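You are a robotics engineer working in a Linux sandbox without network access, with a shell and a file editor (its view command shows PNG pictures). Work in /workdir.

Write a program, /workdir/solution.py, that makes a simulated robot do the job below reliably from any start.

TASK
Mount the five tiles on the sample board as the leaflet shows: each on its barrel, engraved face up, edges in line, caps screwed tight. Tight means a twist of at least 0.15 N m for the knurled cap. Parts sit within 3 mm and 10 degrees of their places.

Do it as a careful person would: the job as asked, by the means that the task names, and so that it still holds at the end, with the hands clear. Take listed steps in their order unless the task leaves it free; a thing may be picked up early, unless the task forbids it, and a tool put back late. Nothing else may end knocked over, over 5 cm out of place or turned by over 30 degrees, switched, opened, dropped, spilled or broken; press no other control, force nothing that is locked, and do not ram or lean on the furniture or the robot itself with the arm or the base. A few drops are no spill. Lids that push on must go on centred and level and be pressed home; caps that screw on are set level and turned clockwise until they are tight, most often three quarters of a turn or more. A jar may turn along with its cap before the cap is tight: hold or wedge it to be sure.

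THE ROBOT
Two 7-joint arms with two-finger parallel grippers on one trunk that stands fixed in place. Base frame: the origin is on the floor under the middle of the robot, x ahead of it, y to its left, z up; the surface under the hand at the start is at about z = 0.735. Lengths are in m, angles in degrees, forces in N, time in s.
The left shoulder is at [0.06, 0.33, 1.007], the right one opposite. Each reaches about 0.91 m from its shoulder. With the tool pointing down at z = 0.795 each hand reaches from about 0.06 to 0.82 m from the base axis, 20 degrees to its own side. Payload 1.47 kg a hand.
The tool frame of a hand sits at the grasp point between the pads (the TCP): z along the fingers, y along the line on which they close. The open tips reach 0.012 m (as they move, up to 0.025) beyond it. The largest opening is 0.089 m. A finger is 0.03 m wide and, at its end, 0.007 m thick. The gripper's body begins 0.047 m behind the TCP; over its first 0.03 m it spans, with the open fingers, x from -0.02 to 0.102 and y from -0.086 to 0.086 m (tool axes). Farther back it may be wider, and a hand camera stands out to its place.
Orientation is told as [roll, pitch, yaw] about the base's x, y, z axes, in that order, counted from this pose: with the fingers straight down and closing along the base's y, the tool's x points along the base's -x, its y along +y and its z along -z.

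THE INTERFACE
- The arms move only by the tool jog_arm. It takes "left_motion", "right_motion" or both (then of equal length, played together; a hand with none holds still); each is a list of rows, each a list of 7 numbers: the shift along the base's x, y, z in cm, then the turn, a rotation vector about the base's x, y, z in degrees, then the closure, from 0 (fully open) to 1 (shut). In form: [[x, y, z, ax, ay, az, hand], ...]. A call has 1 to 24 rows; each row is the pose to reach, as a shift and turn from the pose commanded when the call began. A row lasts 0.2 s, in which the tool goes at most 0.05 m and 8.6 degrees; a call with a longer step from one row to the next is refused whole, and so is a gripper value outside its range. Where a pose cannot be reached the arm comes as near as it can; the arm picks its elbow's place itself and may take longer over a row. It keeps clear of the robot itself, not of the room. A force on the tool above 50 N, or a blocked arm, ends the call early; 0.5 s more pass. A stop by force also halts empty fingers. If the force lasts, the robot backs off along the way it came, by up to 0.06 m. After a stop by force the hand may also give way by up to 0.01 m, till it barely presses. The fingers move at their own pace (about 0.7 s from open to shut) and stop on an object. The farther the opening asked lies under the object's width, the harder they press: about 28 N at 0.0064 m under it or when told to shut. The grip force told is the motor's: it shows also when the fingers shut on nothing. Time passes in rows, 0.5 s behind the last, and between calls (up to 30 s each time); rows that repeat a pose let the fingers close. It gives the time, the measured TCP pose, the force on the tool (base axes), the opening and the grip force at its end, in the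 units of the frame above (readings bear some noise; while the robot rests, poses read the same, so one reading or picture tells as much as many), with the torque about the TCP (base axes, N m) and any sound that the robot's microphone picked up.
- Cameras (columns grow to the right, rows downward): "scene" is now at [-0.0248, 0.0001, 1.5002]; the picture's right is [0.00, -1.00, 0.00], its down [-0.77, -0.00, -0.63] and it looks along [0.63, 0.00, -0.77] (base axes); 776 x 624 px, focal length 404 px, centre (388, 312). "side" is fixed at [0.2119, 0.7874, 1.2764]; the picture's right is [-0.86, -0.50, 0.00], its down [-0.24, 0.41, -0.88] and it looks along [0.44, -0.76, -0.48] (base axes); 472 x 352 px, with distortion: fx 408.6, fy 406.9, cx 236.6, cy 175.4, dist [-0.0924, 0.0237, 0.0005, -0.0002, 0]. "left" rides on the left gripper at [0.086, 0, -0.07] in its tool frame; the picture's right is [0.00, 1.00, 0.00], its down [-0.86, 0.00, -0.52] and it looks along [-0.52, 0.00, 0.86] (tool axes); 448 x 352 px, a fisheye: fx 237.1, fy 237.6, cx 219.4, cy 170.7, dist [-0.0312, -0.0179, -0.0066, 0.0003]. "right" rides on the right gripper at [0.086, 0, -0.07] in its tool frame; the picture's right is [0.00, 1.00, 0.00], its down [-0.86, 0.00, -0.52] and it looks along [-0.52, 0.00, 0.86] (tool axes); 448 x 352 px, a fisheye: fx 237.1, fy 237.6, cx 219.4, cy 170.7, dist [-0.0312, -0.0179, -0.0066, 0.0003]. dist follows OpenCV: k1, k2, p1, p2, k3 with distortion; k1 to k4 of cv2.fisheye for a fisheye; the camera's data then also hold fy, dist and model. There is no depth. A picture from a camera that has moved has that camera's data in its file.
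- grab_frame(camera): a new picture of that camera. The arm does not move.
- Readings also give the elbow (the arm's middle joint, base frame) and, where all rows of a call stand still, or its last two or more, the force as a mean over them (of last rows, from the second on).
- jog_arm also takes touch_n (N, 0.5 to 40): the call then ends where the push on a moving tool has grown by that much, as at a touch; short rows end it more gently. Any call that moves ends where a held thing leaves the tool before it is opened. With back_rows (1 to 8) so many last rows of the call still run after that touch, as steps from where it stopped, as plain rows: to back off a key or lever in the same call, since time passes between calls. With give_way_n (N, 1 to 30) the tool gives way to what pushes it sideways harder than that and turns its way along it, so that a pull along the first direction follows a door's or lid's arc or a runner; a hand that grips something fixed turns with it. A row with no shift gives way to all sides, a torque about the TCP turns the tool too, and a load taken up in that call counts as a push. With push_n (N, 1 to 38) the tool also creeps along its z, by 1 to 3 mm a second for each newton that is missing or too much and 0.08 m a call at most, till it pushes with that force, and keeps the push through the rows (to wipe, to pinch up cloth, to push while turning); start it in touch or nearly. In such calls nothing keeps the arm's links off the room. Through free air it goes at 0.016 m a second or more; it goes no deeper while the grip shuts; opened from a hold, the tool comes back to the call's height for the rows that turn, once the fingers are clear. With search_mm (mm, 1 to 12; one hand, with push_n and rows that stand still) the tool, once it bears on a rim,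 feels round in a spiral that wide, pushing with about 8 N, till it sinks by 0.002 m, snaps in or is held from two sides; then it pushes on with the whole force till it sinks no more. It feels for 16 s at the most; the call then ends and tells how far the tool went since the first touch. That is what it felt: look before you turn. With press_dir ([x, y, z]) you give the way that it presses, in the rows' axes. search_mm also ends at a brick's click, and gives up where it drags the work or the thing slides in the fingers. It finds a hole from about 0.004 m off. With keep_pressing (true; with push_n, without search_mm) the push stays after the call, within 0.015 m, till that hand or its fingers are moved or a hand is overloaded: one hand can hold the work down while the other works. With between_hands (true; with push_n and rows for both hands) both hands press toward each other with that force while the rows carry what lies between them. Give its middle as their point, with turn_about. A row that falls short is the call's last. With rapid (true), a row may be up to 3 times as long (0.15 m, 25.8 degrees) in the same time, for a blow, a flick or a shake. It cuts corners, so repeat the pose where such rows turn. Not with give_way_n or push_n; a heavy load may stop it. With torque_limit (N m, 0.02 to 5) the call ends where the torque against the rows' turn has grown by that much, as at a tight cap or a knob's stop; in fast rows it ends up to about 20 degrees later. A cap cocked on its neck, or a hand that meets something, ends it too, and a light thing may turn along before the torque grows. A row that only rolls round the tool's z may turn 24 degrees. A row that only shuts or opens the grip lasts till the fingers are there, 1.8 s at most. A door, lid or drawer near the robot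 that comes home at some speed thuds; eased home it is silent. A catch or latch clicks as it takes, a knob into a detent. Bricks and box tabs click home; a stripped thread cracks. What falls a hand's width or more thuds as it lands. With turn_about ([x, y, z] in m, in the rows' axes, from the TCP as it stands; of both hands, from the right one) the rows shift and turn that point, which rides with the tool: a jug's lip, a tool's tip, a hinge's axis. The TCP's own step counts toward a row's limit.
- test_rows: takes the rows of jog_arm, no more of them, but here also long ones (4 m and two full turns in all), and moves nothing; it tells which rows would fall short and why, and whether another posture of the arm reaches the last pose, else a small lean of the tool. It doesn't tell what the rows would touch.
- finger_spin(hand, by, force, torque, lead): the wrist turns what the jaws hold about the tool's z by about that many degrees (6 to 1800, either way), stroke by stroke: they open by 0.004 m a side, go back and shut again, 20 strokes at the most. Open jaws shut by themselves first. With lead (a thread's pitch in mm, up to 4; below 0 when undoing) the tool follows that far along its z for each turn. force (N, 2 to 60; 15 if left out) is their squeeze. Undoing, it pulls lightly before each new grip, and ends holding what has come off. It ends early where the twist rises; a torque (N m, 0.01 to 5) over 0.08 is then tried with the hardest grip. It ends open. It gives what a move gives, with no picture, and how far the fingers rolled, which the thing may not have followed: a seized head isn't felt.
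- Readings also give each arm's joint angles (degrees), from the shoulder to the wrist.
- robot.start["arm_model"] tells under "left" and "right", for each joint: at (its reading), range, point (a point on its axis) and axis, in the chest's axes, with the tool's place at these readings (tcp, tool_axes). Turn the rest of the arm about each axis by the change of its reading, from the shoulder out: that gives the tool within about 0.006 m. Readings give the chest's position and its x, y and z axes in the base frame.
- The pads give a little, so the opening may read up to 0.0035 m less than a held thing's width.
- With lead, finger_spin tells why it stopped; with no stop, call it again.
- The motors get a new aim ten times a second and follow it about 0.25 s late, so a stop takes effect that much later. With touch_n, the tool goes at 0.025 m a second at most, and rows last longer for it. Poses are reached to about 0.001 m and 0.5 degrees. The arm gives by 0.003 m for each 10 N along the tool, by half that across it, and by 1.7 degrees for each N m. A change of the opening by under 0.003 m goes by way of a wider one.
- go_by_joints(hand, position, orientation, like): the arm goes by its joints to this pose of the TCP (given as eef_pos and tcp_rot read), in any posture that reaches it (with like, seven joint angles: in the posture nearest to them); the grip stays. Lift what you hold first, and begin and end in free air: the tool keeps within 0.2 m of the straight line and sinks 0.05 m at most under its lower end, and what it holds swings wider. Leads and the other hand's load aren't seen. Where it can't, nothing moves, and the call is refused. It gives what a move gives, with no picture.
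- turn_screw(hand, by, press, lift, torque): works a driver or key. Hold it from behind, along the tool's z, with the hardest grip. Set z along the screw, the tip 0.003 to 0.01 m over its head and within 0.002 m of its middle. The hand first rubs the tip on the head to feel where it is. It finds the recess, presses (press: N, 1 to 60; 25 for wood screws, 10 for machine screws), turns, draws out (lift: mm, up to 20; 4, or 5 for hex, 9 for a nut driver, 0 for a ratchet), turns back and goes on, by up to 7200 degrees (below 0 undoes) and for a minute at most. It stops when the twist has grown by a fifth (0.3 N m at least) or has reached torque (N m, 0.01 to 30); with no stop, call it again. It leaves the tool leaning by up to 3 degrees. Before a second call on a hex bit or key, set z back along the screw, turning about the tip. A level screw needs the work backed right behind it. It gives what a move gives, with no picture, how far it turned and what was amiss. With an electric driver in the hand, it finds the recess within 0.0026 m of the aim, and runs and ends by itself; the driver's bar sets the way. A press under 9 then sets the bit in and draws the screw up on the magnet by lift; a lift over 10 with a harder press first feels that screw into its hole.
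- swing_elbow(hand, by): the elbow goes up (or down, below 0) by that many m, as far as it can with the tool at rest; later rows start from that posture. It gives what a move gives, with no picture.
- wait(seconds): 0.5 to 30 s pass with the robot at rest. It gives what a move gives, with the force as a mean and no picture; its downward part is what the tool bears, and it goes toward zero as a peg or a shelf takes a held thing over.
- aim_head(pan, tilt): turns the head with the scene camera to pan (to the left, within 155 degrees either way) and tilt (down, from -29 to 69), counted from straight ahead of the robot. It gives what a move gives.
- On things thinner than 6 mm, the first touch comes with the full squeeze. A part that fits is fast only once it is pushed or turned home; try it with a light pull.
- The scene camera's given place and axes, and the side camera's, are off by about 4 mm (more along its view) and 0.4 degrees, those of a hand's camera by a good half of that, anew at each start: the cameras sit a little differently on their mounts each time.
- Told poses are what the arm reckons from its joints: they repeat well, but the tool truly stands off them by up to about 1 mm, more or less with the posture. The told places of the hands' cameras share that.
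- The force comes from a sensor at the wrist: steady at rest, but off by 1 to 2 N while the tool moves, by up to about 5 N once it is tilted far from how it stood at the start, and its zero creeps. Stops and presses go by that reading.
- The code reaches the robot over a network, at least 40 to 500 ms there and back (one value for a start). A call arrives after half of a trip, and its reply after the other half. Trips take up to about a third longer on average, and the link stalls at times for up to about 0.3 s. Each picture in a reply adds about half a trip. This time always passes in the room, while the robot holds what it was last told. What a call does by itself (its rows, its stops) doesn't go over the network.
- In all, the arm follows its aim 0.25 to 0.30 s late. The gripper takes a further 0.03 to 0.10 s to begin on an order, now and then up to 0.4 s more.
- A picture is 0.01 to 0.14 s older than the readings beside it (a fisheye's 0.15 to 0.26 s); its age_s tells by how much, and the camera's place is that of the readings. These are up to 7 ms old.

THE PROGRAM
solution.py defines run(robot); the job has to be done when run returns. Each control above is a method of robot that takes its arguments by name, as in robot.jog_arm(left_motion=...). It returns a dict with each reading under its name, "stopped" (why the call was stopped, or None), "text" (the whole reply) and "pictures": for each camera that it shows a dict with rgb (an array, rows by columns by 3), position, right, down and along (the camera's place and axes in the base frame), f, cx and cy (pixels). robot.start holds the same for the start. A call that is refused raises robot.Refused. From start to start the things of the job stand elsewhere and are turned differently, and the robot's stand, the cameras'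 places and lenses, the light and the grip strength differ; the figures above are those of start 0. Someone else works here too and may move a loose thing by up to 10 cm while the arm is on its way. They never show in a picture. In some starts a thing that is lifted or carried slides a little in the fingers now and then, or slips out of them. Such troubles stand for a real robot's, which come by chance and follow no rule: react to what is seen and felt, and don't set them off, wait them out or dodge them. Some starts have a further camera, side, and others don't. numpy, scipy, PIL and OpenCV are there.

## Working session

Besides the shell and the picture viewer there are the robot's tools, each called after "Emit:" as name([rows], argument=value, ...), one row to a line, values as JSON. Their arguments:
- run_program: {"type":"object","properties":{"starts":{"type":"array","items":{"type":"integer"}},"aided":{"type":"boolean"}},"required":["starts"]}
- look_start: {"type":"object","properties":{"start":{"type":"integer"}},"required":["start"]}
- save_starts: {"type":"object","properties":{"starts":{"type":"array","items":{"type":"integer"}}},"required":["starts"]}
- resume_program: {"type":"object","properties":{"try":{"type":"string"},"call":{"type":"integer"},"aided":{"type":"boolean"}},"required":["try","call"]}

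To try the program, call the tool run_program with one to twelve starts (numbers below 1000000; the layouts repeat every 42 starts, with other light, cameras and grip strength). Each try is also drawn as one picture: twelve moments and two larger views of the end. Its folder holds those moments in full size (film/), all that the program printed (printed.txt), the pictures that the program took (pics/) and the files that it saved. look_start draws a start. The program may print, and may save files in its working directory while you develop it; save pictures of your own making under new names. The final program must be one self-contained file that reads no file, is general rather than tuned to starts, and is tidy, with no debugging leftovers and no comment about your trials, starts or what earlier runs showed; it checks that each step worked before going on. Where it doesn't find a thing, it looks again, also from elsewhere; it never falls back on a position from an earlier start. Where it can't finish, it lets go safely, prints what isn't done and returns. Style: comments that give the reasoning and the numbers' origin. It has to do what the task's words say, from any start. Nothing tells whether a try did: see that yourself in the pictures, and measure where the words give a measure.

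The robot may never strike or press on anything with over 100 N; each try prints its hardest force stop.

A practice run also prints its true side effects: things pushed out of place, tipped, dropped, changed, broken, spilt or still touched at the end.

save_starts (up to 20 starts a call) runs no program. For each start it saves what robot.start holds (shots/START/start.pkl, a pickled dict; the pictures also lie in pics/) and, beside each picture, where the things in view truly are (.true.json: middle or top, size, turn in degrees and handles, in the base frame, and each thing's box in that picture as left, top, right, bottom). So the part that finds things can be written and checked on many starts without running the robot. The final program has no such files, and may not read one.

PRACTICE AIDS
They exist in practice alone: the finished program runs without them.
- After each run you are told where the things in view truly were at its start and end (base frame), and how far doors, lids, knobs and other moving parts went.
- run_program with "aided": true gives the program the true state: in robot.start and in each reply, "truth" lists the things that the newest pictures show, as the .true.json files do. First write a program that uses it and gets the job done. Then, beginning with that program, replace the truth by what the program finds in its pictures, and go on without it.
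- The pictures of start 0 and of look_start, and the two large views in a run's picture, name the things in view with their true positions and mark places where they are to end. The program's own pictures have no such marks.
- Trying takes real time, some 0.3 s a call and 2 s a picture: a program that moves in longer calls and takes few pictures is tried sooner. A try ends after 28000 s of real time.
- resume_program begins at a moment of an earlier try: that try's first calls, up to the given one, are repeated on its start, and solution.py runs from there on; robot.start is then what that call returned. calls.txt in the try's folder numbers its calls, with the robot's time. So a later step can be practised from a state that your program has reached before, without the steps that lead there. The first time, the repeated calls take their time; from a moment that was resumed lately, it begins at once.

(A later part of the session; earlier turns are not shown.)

```bash
cd /workdir; cat src/g_job.py
```

```text
# ======== The job ========

STEPS = ([("short barrel", stud) for stud in FRONT] + [("tall barrel", stud) for stud in BACK]
         + [(stud, stud) for stud in TILES] + [("cap", stud) for stud in TILES])

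# The manners of looking for a stray. A thorough look also tries tiles that lean on a stud; a lenient one also takes a
# weak match. Both risk a false find, so they come last, each from another swing, as a part may hide behind another.
USUAL, THOROUGH, LENIENT = range(3)
CLOSER_LOOKS = ((80, THOROUGH), (-80, THOROUGH), (0, THOROUGH), (40, LENIENT), (-40, LENIENT), (0, LENIENT))


class Missing(Exception):
    """A part is nowhere to be found within reach."""


def count_near(places, xy):
    """How many of the places lie within a barrel's radius of a point, or of each of many."""
    return sum(norm(xy - place) < 0.012 for place in places)


class Job:
    """Works through the steps. One arm works at a time while the other is parked, so they cannot meet."""

    def __init__(self, robot):
        self.robot = robot
        self.arms = [Arm(robot, "right"), Arm(robot, "left")]
        self.bench = Bench()
        self.screwings = {stud: Screwing(self.bench, stud) for stud in STUDS}
        self.stale = True               # the board has to be found anew
        self.slip = None                # a slip that has not been cleared up yet
        self.missed = []                # places where a grip has failed
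        self.doubted = []               # places where a close look has not shown the listed part
        self.checked = set()            # steps whose result has been seen
        self.bared = False              # the back tiles have been taken off once, in search of a cap
        self.cap_top = np.array([1.0, 0, 0])    # the way that a lying cap's closed end is taken to look

    # ---- Moving about

    def nearest_arm(self, point):
        return min(self.arms, key=lambda arm: norm(point[:2] - arm.shoulder[:2]))

    def travel(self, arm, position, heading, lean):
        """Goes over the table at a safe height, by a way nearer to the robot if the leaflet is in the straight one.

        It ends with a row at rest, since a hand camera's picture is a quarter of a second older than its pose.
        """
        for other in self.arms:
            if other is not arm:
                other.park()
        arm.rise()
        hand, survey = hand_points(WIDEST), self.bench.survey
        if survey and any(survey.leaflet_gap(place + hand @ axes.T).min() < 0.005
                          for place, axes in arm.way(position, heading, lean)[:-1]):
            dbg('DETOUR')  #DBG
            for end, turn in ((arm.position, ()), (position, (heading, lean))):
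                nearer = np.clip(norm(end[:2] - arm.shoulder[:2]) - 0.5, 0, 0.15)
                arm.go(end - at_height(nearer * direction(arm.bearing(end)), 0), *turn)
        arm.go(position, heading, lean, rest=1)

    # ---- Looking

    def take_stock(self):
        """Finds the board, the leaflet and the loose parts, with the arms out of the head camera's way."""
        bench = self.bench
        for arm in self.arms:
            arm.park()
        for pan, tilt in ((None, None), (8, 52), (-5, 45), (20, 58)):
            if pan is not None:
                self.robot.aim_head(pan=pan, tilt=tilt)
            view = View(self.robot.grab_frame(camera="scene")["pictures"]["scene"])
            board = Survey(view).find_board()
            if board is not None:
                break
        else:
            raise Setback("the board is not to be seen")
        if bench.mounted:       # parts may hide the lettering, but the board has not been turned right round
            board[2] = bench.board[2] + wrap(board[2] - bench.board[2], 180)
        bench.board, self.stale = board, True
        for arm in [arm for arm in self.arms if not arm.camera_fix.any()] or [self.nearest_arm(board)]:
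            self.measure_board(arm)
        # The board, now known well, shows how the head camera sits: off by about 4 mm, more along its view, and by
        # 0.4 degrees (0.007 rad).
        Fit([view], BOARD_OUTLINE, bench.board, BOARD_TOP, (0.025, 0.008, 0.004),
            (0, 0, 0, 0, 0, 0.004, 0.004, 0.008, 0.007, 0.007, 0.007), True)
        survey = Survey(view)
        survey.map_room(bench.board)
        bench.survey, self.stale = survey, False
        bench.enter([part for part in survey.find_parts(bench.board) if self.nearest_arm(part.xy).gets_at(part)], 0.025)
        dbg('stock', bench.board, survey.leaflet, [(p.kind, p.xy) for p in bench.loose])  #DBG

    def board_view(self, view):
        """Masks the mounted tiles, which stand in front of the board's outline."""
        for part in self.bench.on_studs():
            if part.kind in TILES:
                view.hide(part.hull())
        return view

    def measure_board(self, arm):
        """Measures the board's pose, and how the hand's camera sits on its mount, from three swings.

        The camera's error turns with the hand and the board does not, so the fit can tell the two apart.
        """
        start = self.bench.board
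        arm.set_opening(WIDEST)
        bearing = arm.bearing(start)
        distance = min(norm(start[:2] - arm.shoulder[:2]), 0.66)    # as far as an upright hand gets with these swings
        views = []
        for swing in (-80, 0, 80) if arm.side == "right" else (80, 0, -80):
            spot = arm.shoulder[:2] + distance * direction(bearing) - 0.04 * direction(bearing + swing)
            self.travel(arm, at_height(spot, 0.88), bearing + swing, 0)
            views.append(self.board_view(arm.view()))
        for view in views:
            view.correct(np.zeros(6))
        # The head camera may be 2 cm off at this distance, so a match within 3 cm gives the fit its start.
        plans = [Plan(view, start[:2], 0.22, 0.002, BOARD_TOP) for view in views]
        score = sum(plan.match(BOARD_OUTLINE, start[2] + np.array([-1.5, 0, 1.5]))[0] for plan in plans)
        near = norm(plans[0].xy - start[:2]) < 0.03
        fit = Fit(views, BOARD_OUTLINE, [*plans[0].xy[near][score[near].argmax()], start[2]], BOARD_TOP,
                  (0.012, 0.005, 0.002), (0.02, 0.02, 5, 0.0002, 0, 0.003, 0.003, 0.005, 0.005, 0.005, 0.005), True)
        dbg('calib', arm.side, fit.pose, fit.fix * 1e3, fit.seen, fit.agree)  #DBG
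        if fit.agree < 0.8 or fit.seen < 80:
            raise Setback("the board is not where the head camera showed it")
        arm.camera_fix = fit.fix
        reverse = not self.bench.mounted and sum(lettering_in_front(view, fit.pose) for view in views) < 0
        self.bench.board = fit.pose + (0, 0, 180 * reverse)

    def look_at_stud(self, arm, kind, stud, lean):
        """Hovers by a stud and brings the board's pose up to date; returns the view and the turn to mount with.

        The board lies loose and may have shifted. Measured in the posture that mounts the part, its pose also takes
        up the arm's own error there. The hand hovers a little short, so that what it holds does not hide the stud.
        """
        bench = self.bench
        turn = bench.mounting_turn(arm, kind, stud, lean)
        heading, xy = bench.board[2] + turn, bench.stud(stud)
        spot = xy - 0.03 * direction(heading) - 0.02 * direction(arm.bearing(xy))
        self.travel(arm, at_height(spot, AIM), heading, lean)
        view = arm.view()
        fit = Fit([self.board_view(copy.deepcopy(view))], BOARD_OUTLINE, bench.board, BOARD_TOP, (0.008, 0.004, 0.002),
                  (0.004, 0.004, 2, 0.0002, 0.0005), True)
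        dbg('track', (fit.pose - bench.board) * (1e3, 1e3, 1), 'raised', fit.raised * 1e3, fit.seen, fit.agree)  #DBG
        if fit.agree < 0.7 or fit.seen < 30:
            self.stale = True
            raise Setback("the board has moved")
        bench.board = fit.pose
        return view, turn

    def inspect(self, arm, part, leans=LEANS):
        """Looks at a listed part from two places and ends over it; returns the part that truly stands there.

        The pictures are searched for 10 cm round, as far as somebody may have moved it.
        """
        bench = self.bench
        gap, heading, lean = bench.best_grip(arm, part, leans)
        if gap is None:
            bench.loose.remove(part)
            return None
        arm.set_opening(WIDTH[part.kind] + 0.012)
        over = part.xy + grip_offset(part.kind, heading, lean)[:2]
        views = []
        for xy, z in ((over - 0.04 * (direction(heading) + direction(arm.bearing(over))), AIM), (over, TRAVEL)):
            self.travel(arm, at_height(xy, z), heading, lean)
            views.append(arm.view())
        seen = bench.parts_in(views, part.xy, 0.10)
        rec('inspect', centre=part.xy, fix=arm.camera_fix, board=bench.board, seen=[(p.kind, p.xy, p.yaw, p.axis[2]) for p in seen], heading=heading, lean=lean)  #DBG
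        found = min(seen, key=lambda p: norm(p.xy - part.xy), default=None)
        bench.loose.remove(part)
        if found and norm(found.xy - part.xy) < 0.028 and found.axis[2] > 0:
            found.sure = True
        else:
            found = None
            bench.unclear.append(Part(None, part.xy))
            self.doubted.append(part.xy)
        bench.enter([p for p in seen if p.axis[2] > 0])
        dbg('look', part.kind, part.xy, '->', found and (found.kind, (found.xy - part.xy) * 1e3), [(p.kind, p.xy) for p in seen if p is not found])  #DBG
        return found

    # ---- Picking up and putting down

    def pick(self, arm, part, leans):
        """Picks up a standing part; returns the lean used, or None if the part has to be sought anew."""
        kind = part.kind
        for _ in range(4):
            # After two failures at one place, or with no room for the fingers, the part is moved to a better spot.
            if count_near(self.missed + self.doubted, part.xy) >= 2:
                self.rescue(kind, self.set_right(part))
                return None
            expected, part = part, self.inspect(arm, part, leans)
            if part is None or part.kind != kind:
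                return None
            gap, heading, lean = self.bench.best_grip(arm, part, leans)
            if gap is None:
                return None
            # The last look has to be from about the pose that grips, so that little time and error come in between.
            same_attitude = abs(wrap(heading - arm.heading)) < 45 and abs(lean - arm.lean) < 7
            if same_attitude and norm(part.xy - expected.xy) < 0.015:
                break
        tcp = at_height(part.xy, TABLE) + grip_offset(kind, heading, lean)
        dbg('pick', arm.side, kind, 'gap', gap, 'swing', wrap(heading - arm.bearing(part.xy)), 'lean', lean)  #DBG
        if gap < 0.001:
            self.rescue(kind, self.set_right(part))
            return None
        arm.go(tcp + 0.05 * UP, heading, lean)
        self.missed.append(part.xy)     # counts as a failure until the grip has been checked
        if arm.touch_down(tcp, 5) and arm.position[2] > tcp[2] + 0.002:
            raise Miss(f"the fingers met something beside the {label(kind)}")
        arm.take(part, WIDTH[kind])
        self.forget_failures(part.xy)
        self.bench.loose.remove(part)
        arm.rise()
        return lean

    def put_down(self, arm, goal, lean, swing=0, suits=lambda xy: True):
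        """Sets the held part on a free spot of the table, toward a goal; returns the spot."""
        bench, part, axes = self.bench, arm.held, tool_axes(0, lean)
        lowest = TABLE - (hand_points(arm.width) @ axes[2]).min()       # where the hand itself would touch the table

        def pose(xy):
            heading = arm.bearing(xy) + swing
            return at_height(xy - turned((axes @ arm.offset)[:2], heading), lowest), heading, lean

        def fits(xy):
            heading = arm.bearing(xy) + swing
            return (suits(xy) and all(arm.can_grip(part.kind, xy, heading, a) for a in (arm.grip_lean, lean))
                    and bench.clearance(*pose(xy), WIDTH[part.kind]) > 0.005 and bench.wrist_is_clear(*pose(xy)))

        for _ in range(2):
            xy = bench.free_spot(part, goal, fits)
            tcp, heading, _ = pose(xy)
            for a in dict.fromkeys((arm.grip_lean, lean)):      # a new lean is taken up only over the spot
                self.travel(arm, at_height(tcp[:2], TRAVEL), heading, a)
            arm.glide(tcp + 0.04 * UP, step=0.02)
            arm.touch_down(tcp - 0.001 * UP, 5, step=0.004)
            dbg('put down', part.kind, xy, 'lean', lean, 'above', (arm.position[2] - lowest) * 1e3, arm.read('joint angles'), (arm.reply['stopped'] or '')[30:70])  #DBG
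            if arm.position[2] < lowest + max(HEIGHT[part.kind] - 0.002, 0.013):
                break
            bench.unclear.append(Part(None, xy))        # the touch came too early, so something is there
        bench.loose.append(Part(part.kind, xy, heading))
        arm.let_go()
        arm.rise()
        return xy

    def fetch(self, kind, stud, takers, lean):
        """Ends with a part of this kind in one of the hands that can mount it at this lean; returns that arm.

        A part has to be gripped at the lean at which it is mounted, or it would not be level over the stud. One that
        cannot be is first brought to a spot where it can, if need be by the other arm.
        """
        bench, goal = self.bench, self.bench.stud(stud)
        searches = self.searches(kind)

        def in_reach(xy):
            """With 1 cm and half the angle between a tile's flats to spare."""
            return any(arm.can_grip(kind, xy + 0.01 * direction(arm.bearing(xy)), arm.bearing(xy) + 32, lean)
                       for arm in takers)

        for _ in range(150):        # more rounds than there are parts and searches
            options = []
            for part in bench.loose:
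                if part.kind == kind or (kind not in TILES and part.kind not in TILES and not part.sure):
                    gaps = {arm: bench.best_grip(arm, part, [lean])[0] for arm in takers}
                    direct = [arm for arm, gap in gaps.items() if gap is not None and gap > 0.002]
                    arm = min(direct, key=lambda a: a.parked) if direct else self.nearest_arm(part.xy)
                    # In order of weight: the kind is known, no second grip, no change of arms, a short way.
                    cost = 3 * (part.kind != kind) + (not direct) + 0.3 * arm.parked + norm(part.xy - goal)
                    options.append((cost, part, arm, bool(direct)))
            if not options:
                if not next(searches, False):
                    break
                continue
            _, part, arm, direct = min(options, key=lambda option: option[0])
            if part.kind != kind:
                self.inspect(arm, part)
                continue
            used = self.pick(arm, part, [lean] if direct else LEANS)
            if used is not None and direct:
                return arm
< truncated lines 280-417 >
...where a bare stud's tip looks like one."""
            place = middles[:, :2]
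            free = bench.gaps(middles, solids) > (0.001 if kind in TILES else 0.003)
            if kind == "cap":
                free &= bench.stud_gaps(middles) > 0.001
            for tile in bench.loose:
                if tile.kind in TILES and tile.kind != kind and alike(tile):
                    free &= norm(place - tile.xy) > 0.015
            return free & untried(place) & bench.may_lie_at(place)

        guesses = first_guesses(kind, xy, [bench.stud(name) for name in STUDS if manner != USUAL])
        stray = find_stray(views, kind, guesses, allowed, bench.bears, manner == LENIENT)
        if stray is None:
            return None
        beneath = [p.top for p in on_studs if p.distance(stray.xy) < 0 and p.foot < stray.foot + 0.003]
        stray.foot = max([stray.foot] + beneath)
        # The outline does not tell a part's ends apart. A barrel's are alike; for a cap the guess is tried, and
        # corrected when the cap turns out to stand on its head.
        if kind not in TILES and abs(stray.axis[2]) < 0.85:
            toward = self.cap_top if kind == "cap" else np.r_[direction(heading), 0]
            stray.axis = stray.axis * np.copysign(1, stray.axis[:2] @ toward[:2])
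            stray.yaw = azimuth(stray.axis)
        else:
            stray.axis = stray.axis * np.sign(stray.axis[2])
        return stray

    def forget_failures(self, xy):
        for places in (self.missed, self.doubted):
            places[:] = [place for place in places if not count_near([place], xy)]

    def drag_out(self, part):
        """Slides a part out from between its neighbours, with the shut fingertips pressed lightly on it.

        That also lays a tile flat that stands on its edge. A push of 3 N gives less drag than it takes to slide the
        board. Returns about where the part now is.
        """
        bench, arm = self.bench, self.nearest_arm(part.xy)
        self.missed.append(part.xy)
        way = bench.way_out(part)
        heading = arm.bearing(part.xy) + wrap(azimuth(way) - arm.bearing(part.xy), 180)
        tips = at_height(part.xy + 0.15 * way, part.foot)
        for lean in LEANS:
            tcp = tips - tool_axes(heading, lean) @ (-0.015 * (lean > 0), 0, tip_length(0))
            if arm.can_grip(part.kind, part.xy + way / 2, heading, lean) and bench.off_leaflet(tcp, heading, lean, 0):
                break
        else:
            raise Miss(f"the {label(part.kind)} lies out of reach")
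        arm.set_opening(0)
        self.travel(arm, at_height(tcp[:2], TRAVEL + 0.005), heading, lean)
        touched = arm.touch_down(tcp + 0.002 * UP, 2.5, step=0.004)
        dbg('DRAG', part.kind, part.xy, part.foot, part.axis, 'way', way, 'touched', touched, (arm.position[2] - tcp[2]) * 1e3)  #DBG
        if touched:
            arm.jog([[*(t * way), 0, 0, 0, 0] for t in np.linspace(0.1, 1, 10)], push_n=3, press_dir=[0, 0, -1])
            dbg('  dragged', (arm.position - tcp) * 1e3, arm.read('wrist_force'))  #DBG
        arm.rise()
        return part.xy + way / 2

    def grasp(self, part):
        """Grips a part that lies anywhere in any attitude, another way after each failure; returns arm and lean."""
        grips, failures = self.bench.awkward_grips(self.arms, part), count_near(self.missed, part.xy)
        self.missed.append(part.xy)
        if not grips:
            raise Miss(f"the {label(part.kind)} lies out of reach")
        gap, arm, tcp, heading, lean, width = grips[failures // 2 % len(grips)]
        dbg('GRASP', arm.side, part.kind, part.xy, part.foot, part.axis, 'swing', wrap(heading - arm.bearing(part.xy)), 'lean', lean, 'width', width, 'gap', gap)  #DBG
        arm.set_opening(width + 0.014)
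        self.travel(arm, at_height(tcp[:2], TRAVEL + 0.005), heading, lean)
        # A touch within a tile's thickness of the aim is what the part lies on, and the pads still reach the part.
        if arm.touch_down(tcp, 4):
            dbg('  touch above', (arm.position[2] - tcp[2]) * 1e3)  #DBG
            if arm.position[2] > tcp[2] + 0.008:
                raise Miss(f"the fingers met something beside the {label(part.kind)}")
            arm.go(arm.position + 0.0015 * UP)
        self.missed.append(part.xy)
        arm.take(part, width)
        return arm, lean

    def set_right(self, stray):
        """Puts a stray on a free spot of the table, tipping it over if the grip allows that; returns the spot.

        A part that is hemmed in is dragged first. Fingers that have met something beside it are followed by a drag,
        and a drag that has not moved it by a grip.
        """
        bench, kind = self.bench, stray.kind
        bench.loose = [p for p in bench.loose if norm(p.xy - stray.xy) > 0.02]
        bench.unclear = [p for p in bench.unclear if norm(p.xy - stray.xy) > 0.02]
        hemmed_in = all(gap < 0.001 for gap, *_ in bench.awkward_grips(self.arms, stray))
        on_edge = kind in TILES and abs(stray.axis[2]) < 0.6
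        if on_edge or (count_near(self.missed, stray.xy) + hemmed_in) % 2:
            return self.drag_out(stray)
        arm, lean = self.grasp(stray)
        if not arm.comes_free():        # it is wedged, or a mounted part has been mistaken for it
            arm.let_go()
            raise Miss(f"the {label(kind)} does not come free")
        self.forget_failures(stray.xy)
        axis = stray.axis @ arm.axes
        # A part that stays lying is put down pointing away from the shoulder, as the grip that tips it needs.
        swing = np.clip(wrap(arm.heading - stray.yaw), -100, 100) if abs(stray.axis[2]) < 0.85 else 0
        tipping = TIPPING[kind in TILES]
        lean = tipping[1] if lean < 0 else lean
        arm.rise()

        def suits(xy):
            """Far enough out for a level hand, near enough for that grip, and with room to roll short of the edge."""
            return (norm(xy - arm.shoulder[:2]) > 0.42 and arm.can_grip(kind, xy, arm.bearing(xy), tipping[0])
                    and norm(xy - stray.xy) > 0.06 and bench.survey.at(bench.survey.to_edge, xy) > 0.08)

        try:
            xy = self.put_down(arm, stray.xy, lean, swing, suits)
        except NoRoom:      # up to this lean the wrist stays above the table
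            xy = self.put_down(arm, stray.xy, min(lean, 68), swing, suits)
        self.cap_top = arm.axes @ axis
        if lean == tipping[1]:
            arm.park()      # which brings the elbow back up
        return xy

    # ---- Mounting

    def set_on(self, arm, stud, lean):
        """Lowers the held part onto its stud, and checks by the depth that the stud has entered."""
        bench, kind = self.bench, arm.held.kind
        tip, seat = tip_height(stud), seat_height(kind, stud)

        def tcp(z):
            return at_height(bench.stud(stud), z) - tool_axes(heading, lean) @ arm.offset

        def underside():
            return (arm.position + arm.axes @ arm.offset)[2]

        for _ in range(3):
            view, turn = self.look_at_stud(arm, kind, stud, lean)
            # The part below is about to be covered, so it gets a last look.
            for below in [step for step in bench.mounted if step[1] == stud][-1:]:
                if abs(self.check_seated(view, *below)) > 5:
                    self.checked.discard(below)
                    raise Setback(f"the {stud} tile has turned out of line")
            # The way down starts high enough for a part that has slid down in the fingers by nearly its height.
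            heading = bench.board[2] + turn
            arm.go(tcp(tip + max(HEIGHT[kind], 0.016)), heading, lean)
            if not arm.touch_down(tcp(tip + 0.004), 6):
                arm.touch_down(tcp(tip - 0.006), 6, step=0.0015)
            dbg('INSERT', kind, stud, 'sink', (tip - underside()) * 1e3, 'err', (arm.position - tcp(tip))[:2] * 1e3, arm.read('wrist_force'))  #DBG
            # A cap sinks 3.3 mm before its thread begins; the others slide on. A part that stays higher bears on the
            # stud's tip, and the hand feels round for the bore.
            if underside() > tip - (0.0025 if kind == "cap" else 0.004):
                arm.jog([np.zeros(6)] * 3, push_n=5, search_mm=4, press_dir=[0, 0, -1])
                dbg('SEARCH sink', (tip - underside()) * 1e3, 'err', (arm.position - tcp(tip))[:2] * 1e3, 'relative', turned((arm.position - tcp(tip))[:2] * 1e3, -heading))  #DBG
            if kind != "cap" and underside() < tip - 0.003:
                for force in (3, 6):        # the second push gets past rubbing on the stud
                    if underside() > seat + 0.0015:
                        arm.touch_down(arm.position + (seat - 0.002 - underside()) * UP, force, step=0.004)
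                dbg('SEAT', kind, stud, (underside() - seat) * 1e3)  #DBG
            if underside() < tip - (0.0025 if kind == "cap" else 0.008):
                bench.mounted.append((kind, stud))
                return
        # Either the part sits askew in the fingers or a stray lies in its way; a new grip and a search cure both.
        self.put_down(arm, bench.stud(stud), arm.grip_lean)
        for look in CLOSER_LOOKS:
            if self.rescue(kind, bench.stud(stud), *look):
                break
        raise Setback(f"the {label(kind)} does not go onto its stud")

    def check_seated(self, view, kind, stud):
        """Makes sure that a barrel's or tile's outline shows where it should sit; returns by how much a tile is turned.

        The outline is sought within the 3 mm that the task allows. Under 0.3 the match is mere chance, and under 0.4
        too weak to tell an angle.
        """
        part, prism = self.bench.seated(kind, stud), Prism(kind)
        offsets = np.mgrid[-3:3.1:0.75, -3:3.1:0.75, :1, :1, :1, -30:30:1.5 if kind in TILES else 60].reshape(6, -1).T
        poses = np.r_[part.xy, part.top - prism.half, 0, 0, part.yaw] + offsets * (1e-3, 1e-3, 0, 0, 0, 1)
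        scores = prism.score([view], poses)
        dbg('SEEN', kind, stud, scores.max(), offsets[scores.argmax()])  #DBG
        if scores.max() < 0.3 and ("cap", stud) not in self.bench.mounted:
            self.bench.mounted.remove((kind, stud))
            raise Slip(kind, part.xy, part.xy)
        return offsets[scores.argmax(), 5] * (kind in TILES and scores.max() > 0.4)

    def straighten(self, stud, error):
        """Turns a tile on its stud back into line."""
        tile = self.bench.seated(stud, stud)
        tile.yaw += error
        arm, lean = self.grasp(tile)
        arm.held, heading = None, arm.heading - error
        arm.glide(at_height(tile.xy, tile.foot) - tool_axes(heading, lean) @ arm.offset, heading, lean, rest=1)
        arm.let_go()

    def approach_cap(self, arm, stud, lean):
        """Brings the open fingers round the cap on a stud, unless they hold it already; returns its Screwing."""
        screwing = self.screwings[stud]
        if not arm.held:
            arm.set_opening(WIDTH["cap"] + 0.012)
            self.look_at_stud(arm, "cap", stud, lean)
        holding = bool(arm.held)
        screwing.begin(arm, lean)
        if not holding:
            arm.go(np.r_[screwing.grip_place()[:2], TRAVEL])
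            if arm.touch_down(screwing.grip_place(), 5):
                raise Setback("the fingers met something beside the cap")
        return screwing

    def mount(self, kind, stud):
        """Does one of the leaflet's steps, or what an earlier attempt has left of it, and looks at the result."""
        bench, screwing = self.bench, self.screwings[stud]
        self.checked.discard((kind, stud))
        if self.stale or self.slip:
            self.take_stock()
        if self.slip:
            self.clear_up()
        takers, lean = bench.mounting_arms(self.arms, kind, stud)
        arm = min(takers, key=lambda arm: arm.parked)
        if (kind, stud) not in bench.mounted:
            arm = self.fetch(kind, stud, takers, lean)
            self.set_on(arm, stud, lean)
        if kind == "cap" and not screwing.tight:
            self.approach_cap(arm, stud, lean).tighten()
        if arm.closure == 1:
            arm.let_go()
        # A cap may drag its tile round as it gets tight. Half of the task's 10 degrees is let pass.
        shown = stud if kind == "cap" else kind
        error = self.check_seated(self.look_at_stud(arm, shown, stud, lean)[0], shown, stud)
        if abs(error) > 5:
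            if kind == "cap":
                self.approach_cap(arm, stud, lean).loosen()
                arm.let_go()
            self.straighten(stud, error)
            raise Setback(f"the {stud} tile had turned out of line")
        self.checked.add((kind, stud))

    # ---- Going on after setbacks

    def recover(self):
        """Leaves both hands empty and parked; what one of them holds is set on the table first."""
        for arm in self.arms:
            if arm.parked:
                continue
            if not arm.held:
                arm.let_go()
            else:
                self.put_down(arm, arm.position[:2], arm.grip_lean)
            arm.park()

    def attempt(self, action, *arguments):
        """Tells whether an action went through; a setback is reported and a slip is kept in mind.

        A refused move, or a picture that cannot be evaluated, is a setback like any other.
        """
        try:
            action(*arguments)
        except (Setback, self.robot.Refused, ValueError, cv2.error) as why:
            dbg('SETBACK', why)  #DBG
            if not isinstance(why, Setback): import traceback; traceback.print_exc(file=__import__('sys').stdout)  #DBG
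            print("Setback:", why)
            self.slip = why if isinstance(why, Slip) else self.slip
            return False
        return True

    def come_clear(self):
        return any(self.attempt(self.recover) for _ in range(4))

    def steps_left(self):
        return [step for step in STEPS if step not in self.bench.mounted or step not in self.checked]

    def work(self):
        """Always takes the first step that is not done. Its attempts suffice to bring a part out of any attitude."""
        attempts = dict.fromkeys(STEPS, 15)
        while self.steps_left():
            step = self.steps_left()[0]
            dbg('STEP', step)  #DBG
            attempts[step] -= 1
            if not self.attempt(self.mount, *step) and not (attempts[step] > 0 and self.come_clear()):
                return


def run(robot):
    robot = Spy(robot)  #DBG
    job = Job(robot)
    hook(job)  #DBG
    try:
        job.work()
    except Missing as why:
        print("Giving up:", why)
    except Exception:  #DBG
        import traceback; traceback.print_exc(file=__import__('sys').stdout)  #DBG
    job.come_clear()
    robot.grab_frame(camera="scene")  #DBG
    left = [label(kind) if kind in TILES else f"{kind} for the {stud} tile" for kind, stud in job.steps_left()]
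    print("Not done: " + ", ".join(left) if left else "All done.")
    finish()  #DBG
```

```bash
cd /workdir; sed -n 278,420p src/g_job.py
```

```text
            if used is not None and direct:
                return arm
            if used is not None:
                self.put_down(arm, goal, used, suits=in_reach)
        raise Missing(f"no {label(kind)} is to be found")

    # ---- Parts that have gone astray

    def board_spots(self):
        """Three spots from which looks, each good for 9 cm round, cover the board."""
        return list(placed([(-0.125, 0), (0, 0), (0.125, 0)], self.bench.board))

    def searches(self, kind):
        """Ever wider searches for a part; the caller sees after each one whether that has turned up.

        First the places that were unclear, then the head camera, then a hand camera over the board and the whole
        table, then the board from other sides.
        """
        bench = self.bench
        for wider in (False, True):
            if wider:
                bench.loose = []
                self.take_stock()
                yield True
            while bench.unclear:
                place = bench.unclear[-1]
                self.rescue(kind, place.xy)
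                bench.unclear = [p for p in bench.unclear if norm(p.xy - place.xy) > 0.04]
                yield True
        grid = np.mgrid[0.43:1:0.15, -0.6:0.75:0.15].reshape(2, -1).T
        grid = grid[(bench.survey.at(bench.survey.to_edge, grid) > -0.05) & (board_distance(grid, bench.board) > 0)]
        for xy in self.board_spots() + sorted(grid, key=lambda xy: xy[0] + 0.5 * abs(xy[1] - bench.board[1])):
            self.rescue(kind, xy)
            yield True
        for look in CLOSER_LOOKS:
            for xy in self.board_spots():
                self.rescue(kind, xy, *look)
                yield True
        # The back tiles stand 28 mm above the board, high enough for a cap to roll under them and out of sight.
        if kind == "cap" and not self.bared:
            self.bared = True
            self.slip = Slip(kind, *map(bench.stud, BACK))
            for stud in BACK:
                self.dismount(stud)
            raise Setback("a cap may have rolled under a back tile")

    def dismount(self, stud):
        """Takes a tile, and its cap if it has one, off to the table. Their steps are then due again."""
        bench = self.bench
        if ("cap", stud) in bench.mounted:
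            self.checked.discard(("cap", stud))
            (arm, *_), lean = bench.mounting_arms(self.arms, "cap", stud)
            self.approach_cap(arm, stud, lean).take_off()
            self.put_down(arm, bench.stud(stud), lean)
        arm, lean = self.grasp(bench.seated(stud, stud))
        bench.mounted.remove((stud, stud))
        self.put_down(arm, bench.stud(stud), lean)

    def clear_up(self):
        """Looks along the way of a slip and over the board, where the part would be in the way of the next one."""
        kind, path = self.slip.kind, self.slip.path
        spots = self.board_spots()
        for xy in path:
            if min(norm(xy - spots)) > 0.09:
                spots.append(xy)
        for xy in sorted(spots, key=lambda xy: norm(xy - path[1])):
            if self.rescue(kind, xy):
                break
        self.slip = None

    def rescue(self, kind, xy, swing=0, manner=USUAL):
        """Looks round a spot for a part that lies amiss and stands it on the table; tells whether there was one.

        That may take several moves, and after each the part is looked at again.
        """
        moved = False
        for _ in range(9):
            stray = self.examine(kind, xy, swing, min(manner, THOROUGH) if moved else manner)
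            if stray is None:
                break
            try:
                xy, moved = self.set_right(stray), True
            except Miss as why:
                dbg('SETBACK (miss)', why)  #DBG
                print("Setback:", why)
                self.recover()
                xy = stray.xy
        return moved

    def look_round(self, xy, swing):
        """Up to three views of a spot, 6 cm apart, from as low a lean as reaches; and the heading that they have.

        With a lean of 12 degrees the camera looks down steeply, and the hand stands back so that the spot is in front
        of the fingers. Each further degree needs 2.4 mm more.
        """
        arm = self.nearest_arm(xy)
        heading, views = arm.bearing(xy) + swing, []
        for ahead, aside in ((0, 0.06), (0, -0.06), (0.025, 0)):
            for lean in range(12, 50, 6):
                place = at_height(xy + turned((ahead - 0.033 - 0.0024 * lean, aside), heading), AIM)
                if arm.reaches(place, heading, lean) and self.bench.off_leaflet(place, heading, lean, WIDEST, 0.02):
                    arm.set_opening(WIDEST)
                    self.travel(arm, place, heading, lean)
                    views.append(arm.view())
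                    break
        return views, heading

    def examine(self, kind, xy, swing, manner):
        """Lists the parts that stand round a spot; returns one of this kind that lies amiss there, or None."""
        bench = self.bench
        views, heading = self.look_round(xy, swing)
        if len(views) < 2:
            return None
        dbg('EXAMINE', kind, xy, len(views))  #DBG
        rec('examine', kind=kind, centre=xy, fix=self.nearest_arm(xy).camera_fix, board=bench.board, mounted=list(bench.mounted), n=len(views))  #DBG

        def alike(part):
            return (part.kind in TILES) == (kind in TILES)

        def untried(xy):
            """Where six grips and drags have come to nothing, there is no part."""
            return count_near(self.missed, xy) < 6

        standing = bench.parts_in(views, xy, 0.1)
        bench.enter([p for p in standing if p.axis[2] > 0])
        for part in standing:
            if part.axis[2] < 0 and alike(part) and untried(part.xy):
                return Part(kind, part.xy, part.yaw, axis=part.axis)
        if kind in TILES and any(part.kind == kind for part in standing):
            return None
        # Known parts of like shape are masked, lest they be taken for the stray; a barrel under its tile needs no mask.
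        on_studs = bench.on_studs()
        solids = on_studs + [p for p in bench.loose if p.kind in TILES and not alike(p)]
        for part in filter(alike, standing + on_studs):
            if not any(norm(p.xy - part.xy) < 0.001 and p.kind in TILES and p.foot > part.foot for p in on_studs):
                for view in views:
                    view.hide(part.hull())

        def allowed(middles):
            """Not within another thing, not off the table, and no cap where a bare stud's tip looks like one."""
            place = middles[:, :2]
            free = bench.gaps(middles, solids) > (0.001 if kind in TILES else 0.003)
            if kind == "cap":
```

```bash
cd /workdir; cat src/e_bench.py
```

```text
# ======== The bench ========

FRONT, BACK = TILES[:3], TILES[3:]


def seat_height(kind, stud):
    """The height of a part's underside once it is mounted."""
    barrel = HEIGHT["short barrel" if stud in FRONT else "tall barrel"]
    return BOARD_TOP + (barrel + 0.008 if kind == "cap" else barrel if kind in TILES else 0)


def tip_height(stud):
    """A stud stands 7 mm out of its tile."""
    return seat_height("cap", stud) + 0.007


class Bench:
    """What is known of the table and the things on it, and where a hand has room among them."""

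    def __init__(self):
        self.board = self.survey = None
        self.loose = []      # parts that stand on the table
        self.unclear = []    # places where a part should have stood and none was recognised
        self.mounted = []    # pairs of kind and stud

    def stud(self, name):
        return placed(STUDS[name], self.board)

    def seated(self, kind, stud):
        return Part(kind, self.stud(stud), self.board[2], seat_height(kind, stud))

    def on_studs(self):
        return [self.seated(*step) for step in self.mounted]

    def enter(self, parts, reach=0.02):
        """Lists newly seen parts; they replace what was listed at their places, unless that is the surer."""
        for new in parts:
            old = [p for p in self.loose if norm(p.xy - new.xy) < reach]
            if new.sure or all(p.kind is None for p in old):
                self.loose = [p for p in self.loose if p not in old] + [new]
            if new.sure:
                self.unclear = [p for p in self.unclear if norm(p.xy - new.xy) > reach]

    def may_lie_at(self, xy):
        """Whether a part can be at these spots. One that touches a big thing may seem to be up to 6 mm within it."""
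        return self.survey.open_table(xy, -0.006)

    def parts_in(self, views, centre, half):
        """The parts that the views show on the table round a point."""
        return [p for p in parts_in_views(views, centre, half)
                if self.may_lie_at(p.xy) and board_distance(p.xy, self.board) > p.radius]

    def gaps(self, points, parts):
        """For each point, its distance from the board and the given parts."""
        xy, z = points[:, :2], points[:, 2]
        solids = [(board_distance(xy, self.board), BOARD_TOP)] + [(part.distance(xy), part.top) for part in parts]
        return np.min([np.ones(len(z)), *(np.maximum(gap, z - top) for gap, top in solids if top > z.min())], 0)

    def off_leaflet(self, tcp, heading, lean, width, margin=0.0):
        return self.survey.leaflet_gap(tcp + hand_points(width) @ tool_axes(heading, lean).T).min() > margin

    def hand_fits(self, arm, part, heading, lean, margin=0.01):
        """Whether the hand gets to a part in this attitude and stays so far off the leaflet."""
        tcp = at_height(part.xy, part.foot) + grip_offset(part.kind, heading, lean)
        return (arm.can_grip(part.kind, part.xy, heading, lean)
                and self.off_leaflet(tcp, heading, lean, WIDTH[part.kind] + 0.012, margin))

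    def bears(self, xy, z):
        """For each point, whether the table, the board or a mounted part has its top face there."""
        off_board = board_distance(xy, self.board)
        faces = [(-off_board, TABLE), (off_board, BOARD_TOP)] + [(p.distance(xy), p.top) for p in self.on_studs()]
        return np.any([(outside < 0.005) & (abs(z - top) < 0.003) for outside, top in faces], 0)

    def stud_gaps(self, points):
        """For each point, its distance from the studs, each with a berth of 8 mm round its axis."""
        return np.min([np.maximum(norm(points[:, :2] - self.stud(name)) - 0.008, points[:, 2] - tip_height(name))
                       for name in STUDS], 0)

    def room(self, points, part=None):
        """For each point, its distance from all that is known to be there, one part left aside."""
        others = [p for p in self.loose + self.unclear + self.on_studs()
                  if part is None or norm(p.xy - part.xy) > 0.008]
        return np.min([self.survey.gaps(points), self.gaps(points, others), self.stud_gaps(points)], 0)

    def clearance(self, tcp, heading, lean, width, part=None):
        """The least gap round a hand that is opened for this width."""
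        return self.room(tcp + hand_points(width + 0.012) @ tool_axes(heading, lean).T, part).min()

    def wrist_is_clear(self, tcp, heading, lean):
        """Whether the wrist, a ball of 6 cm radius that hangs low behind a nearly level hand, touches nothing."""
        ball = np.vstack([at_height(np.sin(t) * direction(np.arange(0, 360, 30)), -np.cos(t)) for t in (0, 0.5, 1)])
        points = tcp + tool_axes(heading, lean) @ (-0.076, 0, -0.247) + 0.06 * ball
        off_table = self.survey.at(self.survey.to_edge, points[:, :2]) < -0.02
        return np.all(off_table | (points[:, 2] > TABLE)) and self.room(points).min() > 0

    def way_out(self, part):
        """The shift of 5 cm that leads a part through the most room and does not end at the table's edge."""
        def merit(way):
            path = at_height(part.xy + np.linspace(way / 5, way, 5), part.foot + 0.003)
            at_edge = self.survey.at(self.survey.to_edge, part.xy + way) < 0.04
            return self.room(path, part).clip(max=0.04).sum() - at_edge

        return max(0.05 * direction(np.arange(0, 360, 15)), key=merit)

    def best_grip(self, arm, part, leans):
        """The gap, heading and lean of the roomiest grip on a standing part; all None if it is out of reach.

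        A tile is held by two flats, which squares it to the hand. A gap of 1 cm is ample; among such grips, the
        one with the least lean and swing is taken.
        """
        bearing = arm.bearing(part.xy)
        swings = wrap(part.yaw + np.arange(0, 360, 60) - bearing) if part.kind in TILES else np.arange(-130, 131, 10)
        options = []
        for swing in swings[abs(swings) <= 135]:
            heading = bearing + swing
            usable = [lean for lean in leans if arm.can_grip(part.kind, part.xy, heading, lean)]
            for lean in usable[:9:4]:
                tcp = at_height(part.xy, TABLE) + grip_offset(part.kind, heading, lean)
                gap = self.clearance(tcp, heading, lean, WIDTH[part.kind], part)
                options.append((min(gap, 0.010) - 2e-5 * abs(swing) - 2e-4 * lean, gap, heading, lean))
        return max(options, default=(None,) * 4)[1:]

    def awkward_grips(self, arms, part):
        """Grips on a part in any attitude, as gap, arm, TCP, heading, lean and width, the best first.

        A round part that lies may be held by its flank or its ends. The merit is in m of gap, of which 5 mm are
        enough. A grip from which the part can be tipped upright earns nearly as much again; pads that meet the part
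        askew or off their middle cost, and so do a lean, a swing and a change of arms.
        """
        tile = part.kind in TILES
        lying = not tile and abs(part.axis[2]) < 0.85       # tilted by over 30 degrees
        options = []
        for arm in arms:
            for turn in range(0, 360, 60 if tile else 90 if lying else 20):
                heading = part.yaw + turn
                swing = abs(wrap(heading - arm.bearing(part.xy)))
                width = HEIGHT[part.kind] if lying and turn % 180 else WIDTH[part.kind]
                askew = abs(part.axis[:2] @ direction(heading + 90) if width == WIDTH[part.kind] else part.axis[2])
                leans = [lean for lean in LEANS if self.hand_fits(arm, part, heading, lean, 0)][:1]
                tipping = TIPPING[tile][0]
                if (turn == 0 if lying else part.axis[2] < 0) and self.hand_fits(arm, part, heading, tipping):
                    leans.append(tipping)
                for lean in leans if swing <= 130 else ():
                    shifted = []
                    for shift in (0,) if lean else (0, -0.01, 0.01):
                        spot = at_height(part.xy + shift * direction(heading), part.foot)
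                        tcp = spot + grip_offset(part.kind, heading, lean)
                        gap = self.clearance(tcp, heading, lean, width, part)
                        merit = (min(gap, 0.005) + 0.004 * (lean < 0 < gap) - 2e-4 * max(lean, 0) - 0.015 * askew
                                 - 0.2 * abs(shift) - 1e-5 * swing - 0.001 * arm.parked)
                        shifted.append((merit, gap, arm, tcp, heading, lean, width))
                    options.append(max(shifted, key=lambda option: option[0]))
        return [option[1:] for option in sorted(options, key=lambda option: -option[0])]

    def free_spot(self, part, goal, suits):
        """A bare spot on the table, not far off the way from the part's place to the goal, that passes a test.

        It has to leave room for a finger (12 mm) round the part, and 6 cm more beside big things for the hand's body.
        """
        spots = np.mgrid[0.3:0.8:0.015, -0.4:0.6:0.015].reshape(2, -1).T
        room = np.min([board_distance(spots, self.board), self.survey.gaps(at_height(spots, TABLE)) - 0.06,
                       self.survey.at(self.survey.to_edge, spots) - 0.01]
                      + [norm(spots - p.xy) - p.radius for p in self.loose + self.unclear], 0) - part.radius
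        merit = np.minimum(room, 0.05) - 0.03 * (norm(spots - part.xy) + norm(spots - goal))
        for i in np.argsort(-merit):
            if room[i] > 0.012 and suits(spots[i]):
                return spots[i]
        raise NoRoom("there is no free spot on the table")

    def mounting_swings(self, arm, kind, stud, lean):
        """The swings at which a part can be set on: a tile in line with the board, a cap with room to turn it."""
        part, bearing = self.seated(kind, stud), arm.bearing(self.stud(stud))
        swings = wrap(self.board[2] + np.arange(0, 360, 60 if kind in TILES else 10) - bearing)
        turns = (0, 30, 60) if kind == "cap" else (0,)
        return [swing for swing in swings
                if all(abs(swing - turn) <= 125 and self.hand_fits(arm, part, bearing + swing - turn, lean)
                       for turn in turns)]

    def mounting_arms(self, arms, kind, stud):
        """The arms that serve a stud with the least lean, and that lean.

        They have to reach with a swing to spare: half the angle between a tile's flats, or half a stroke on a cap.
        """
        xy, swing = self.stud(stud), 60 if kind == "cap" else 32
        for lean in LEANS:
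            able = [arm for arm in arms if arm.can_grip(kind, xy, arm.bearing(xy) + swing, lean)
                    and self.mounting_swings(arm, kind, stud, lean)]
            if able:
                return able, lean
        raise Setback("no hand gets at the stud")

    def mounting_turn(self, arm, kind, stud, lean):
        """The heading over a stud, counted from the board's long axis.

        Across the board is best, as the picture's long side then lies along it and shows most of its outline.
        """
        turn = arm.bearing(self.stud(stud)) - self.board[2]
        swings = self.mounting_swings(arm, kind, stud, lean)
        if not swings:
            raise Setback("the hand does not fit over the stud")
        return turn + min(swings, key=lambda s: abs(direction(turn + s)[0]) + 0.002 * abs(s - 30 * (kind == "cap")))
```

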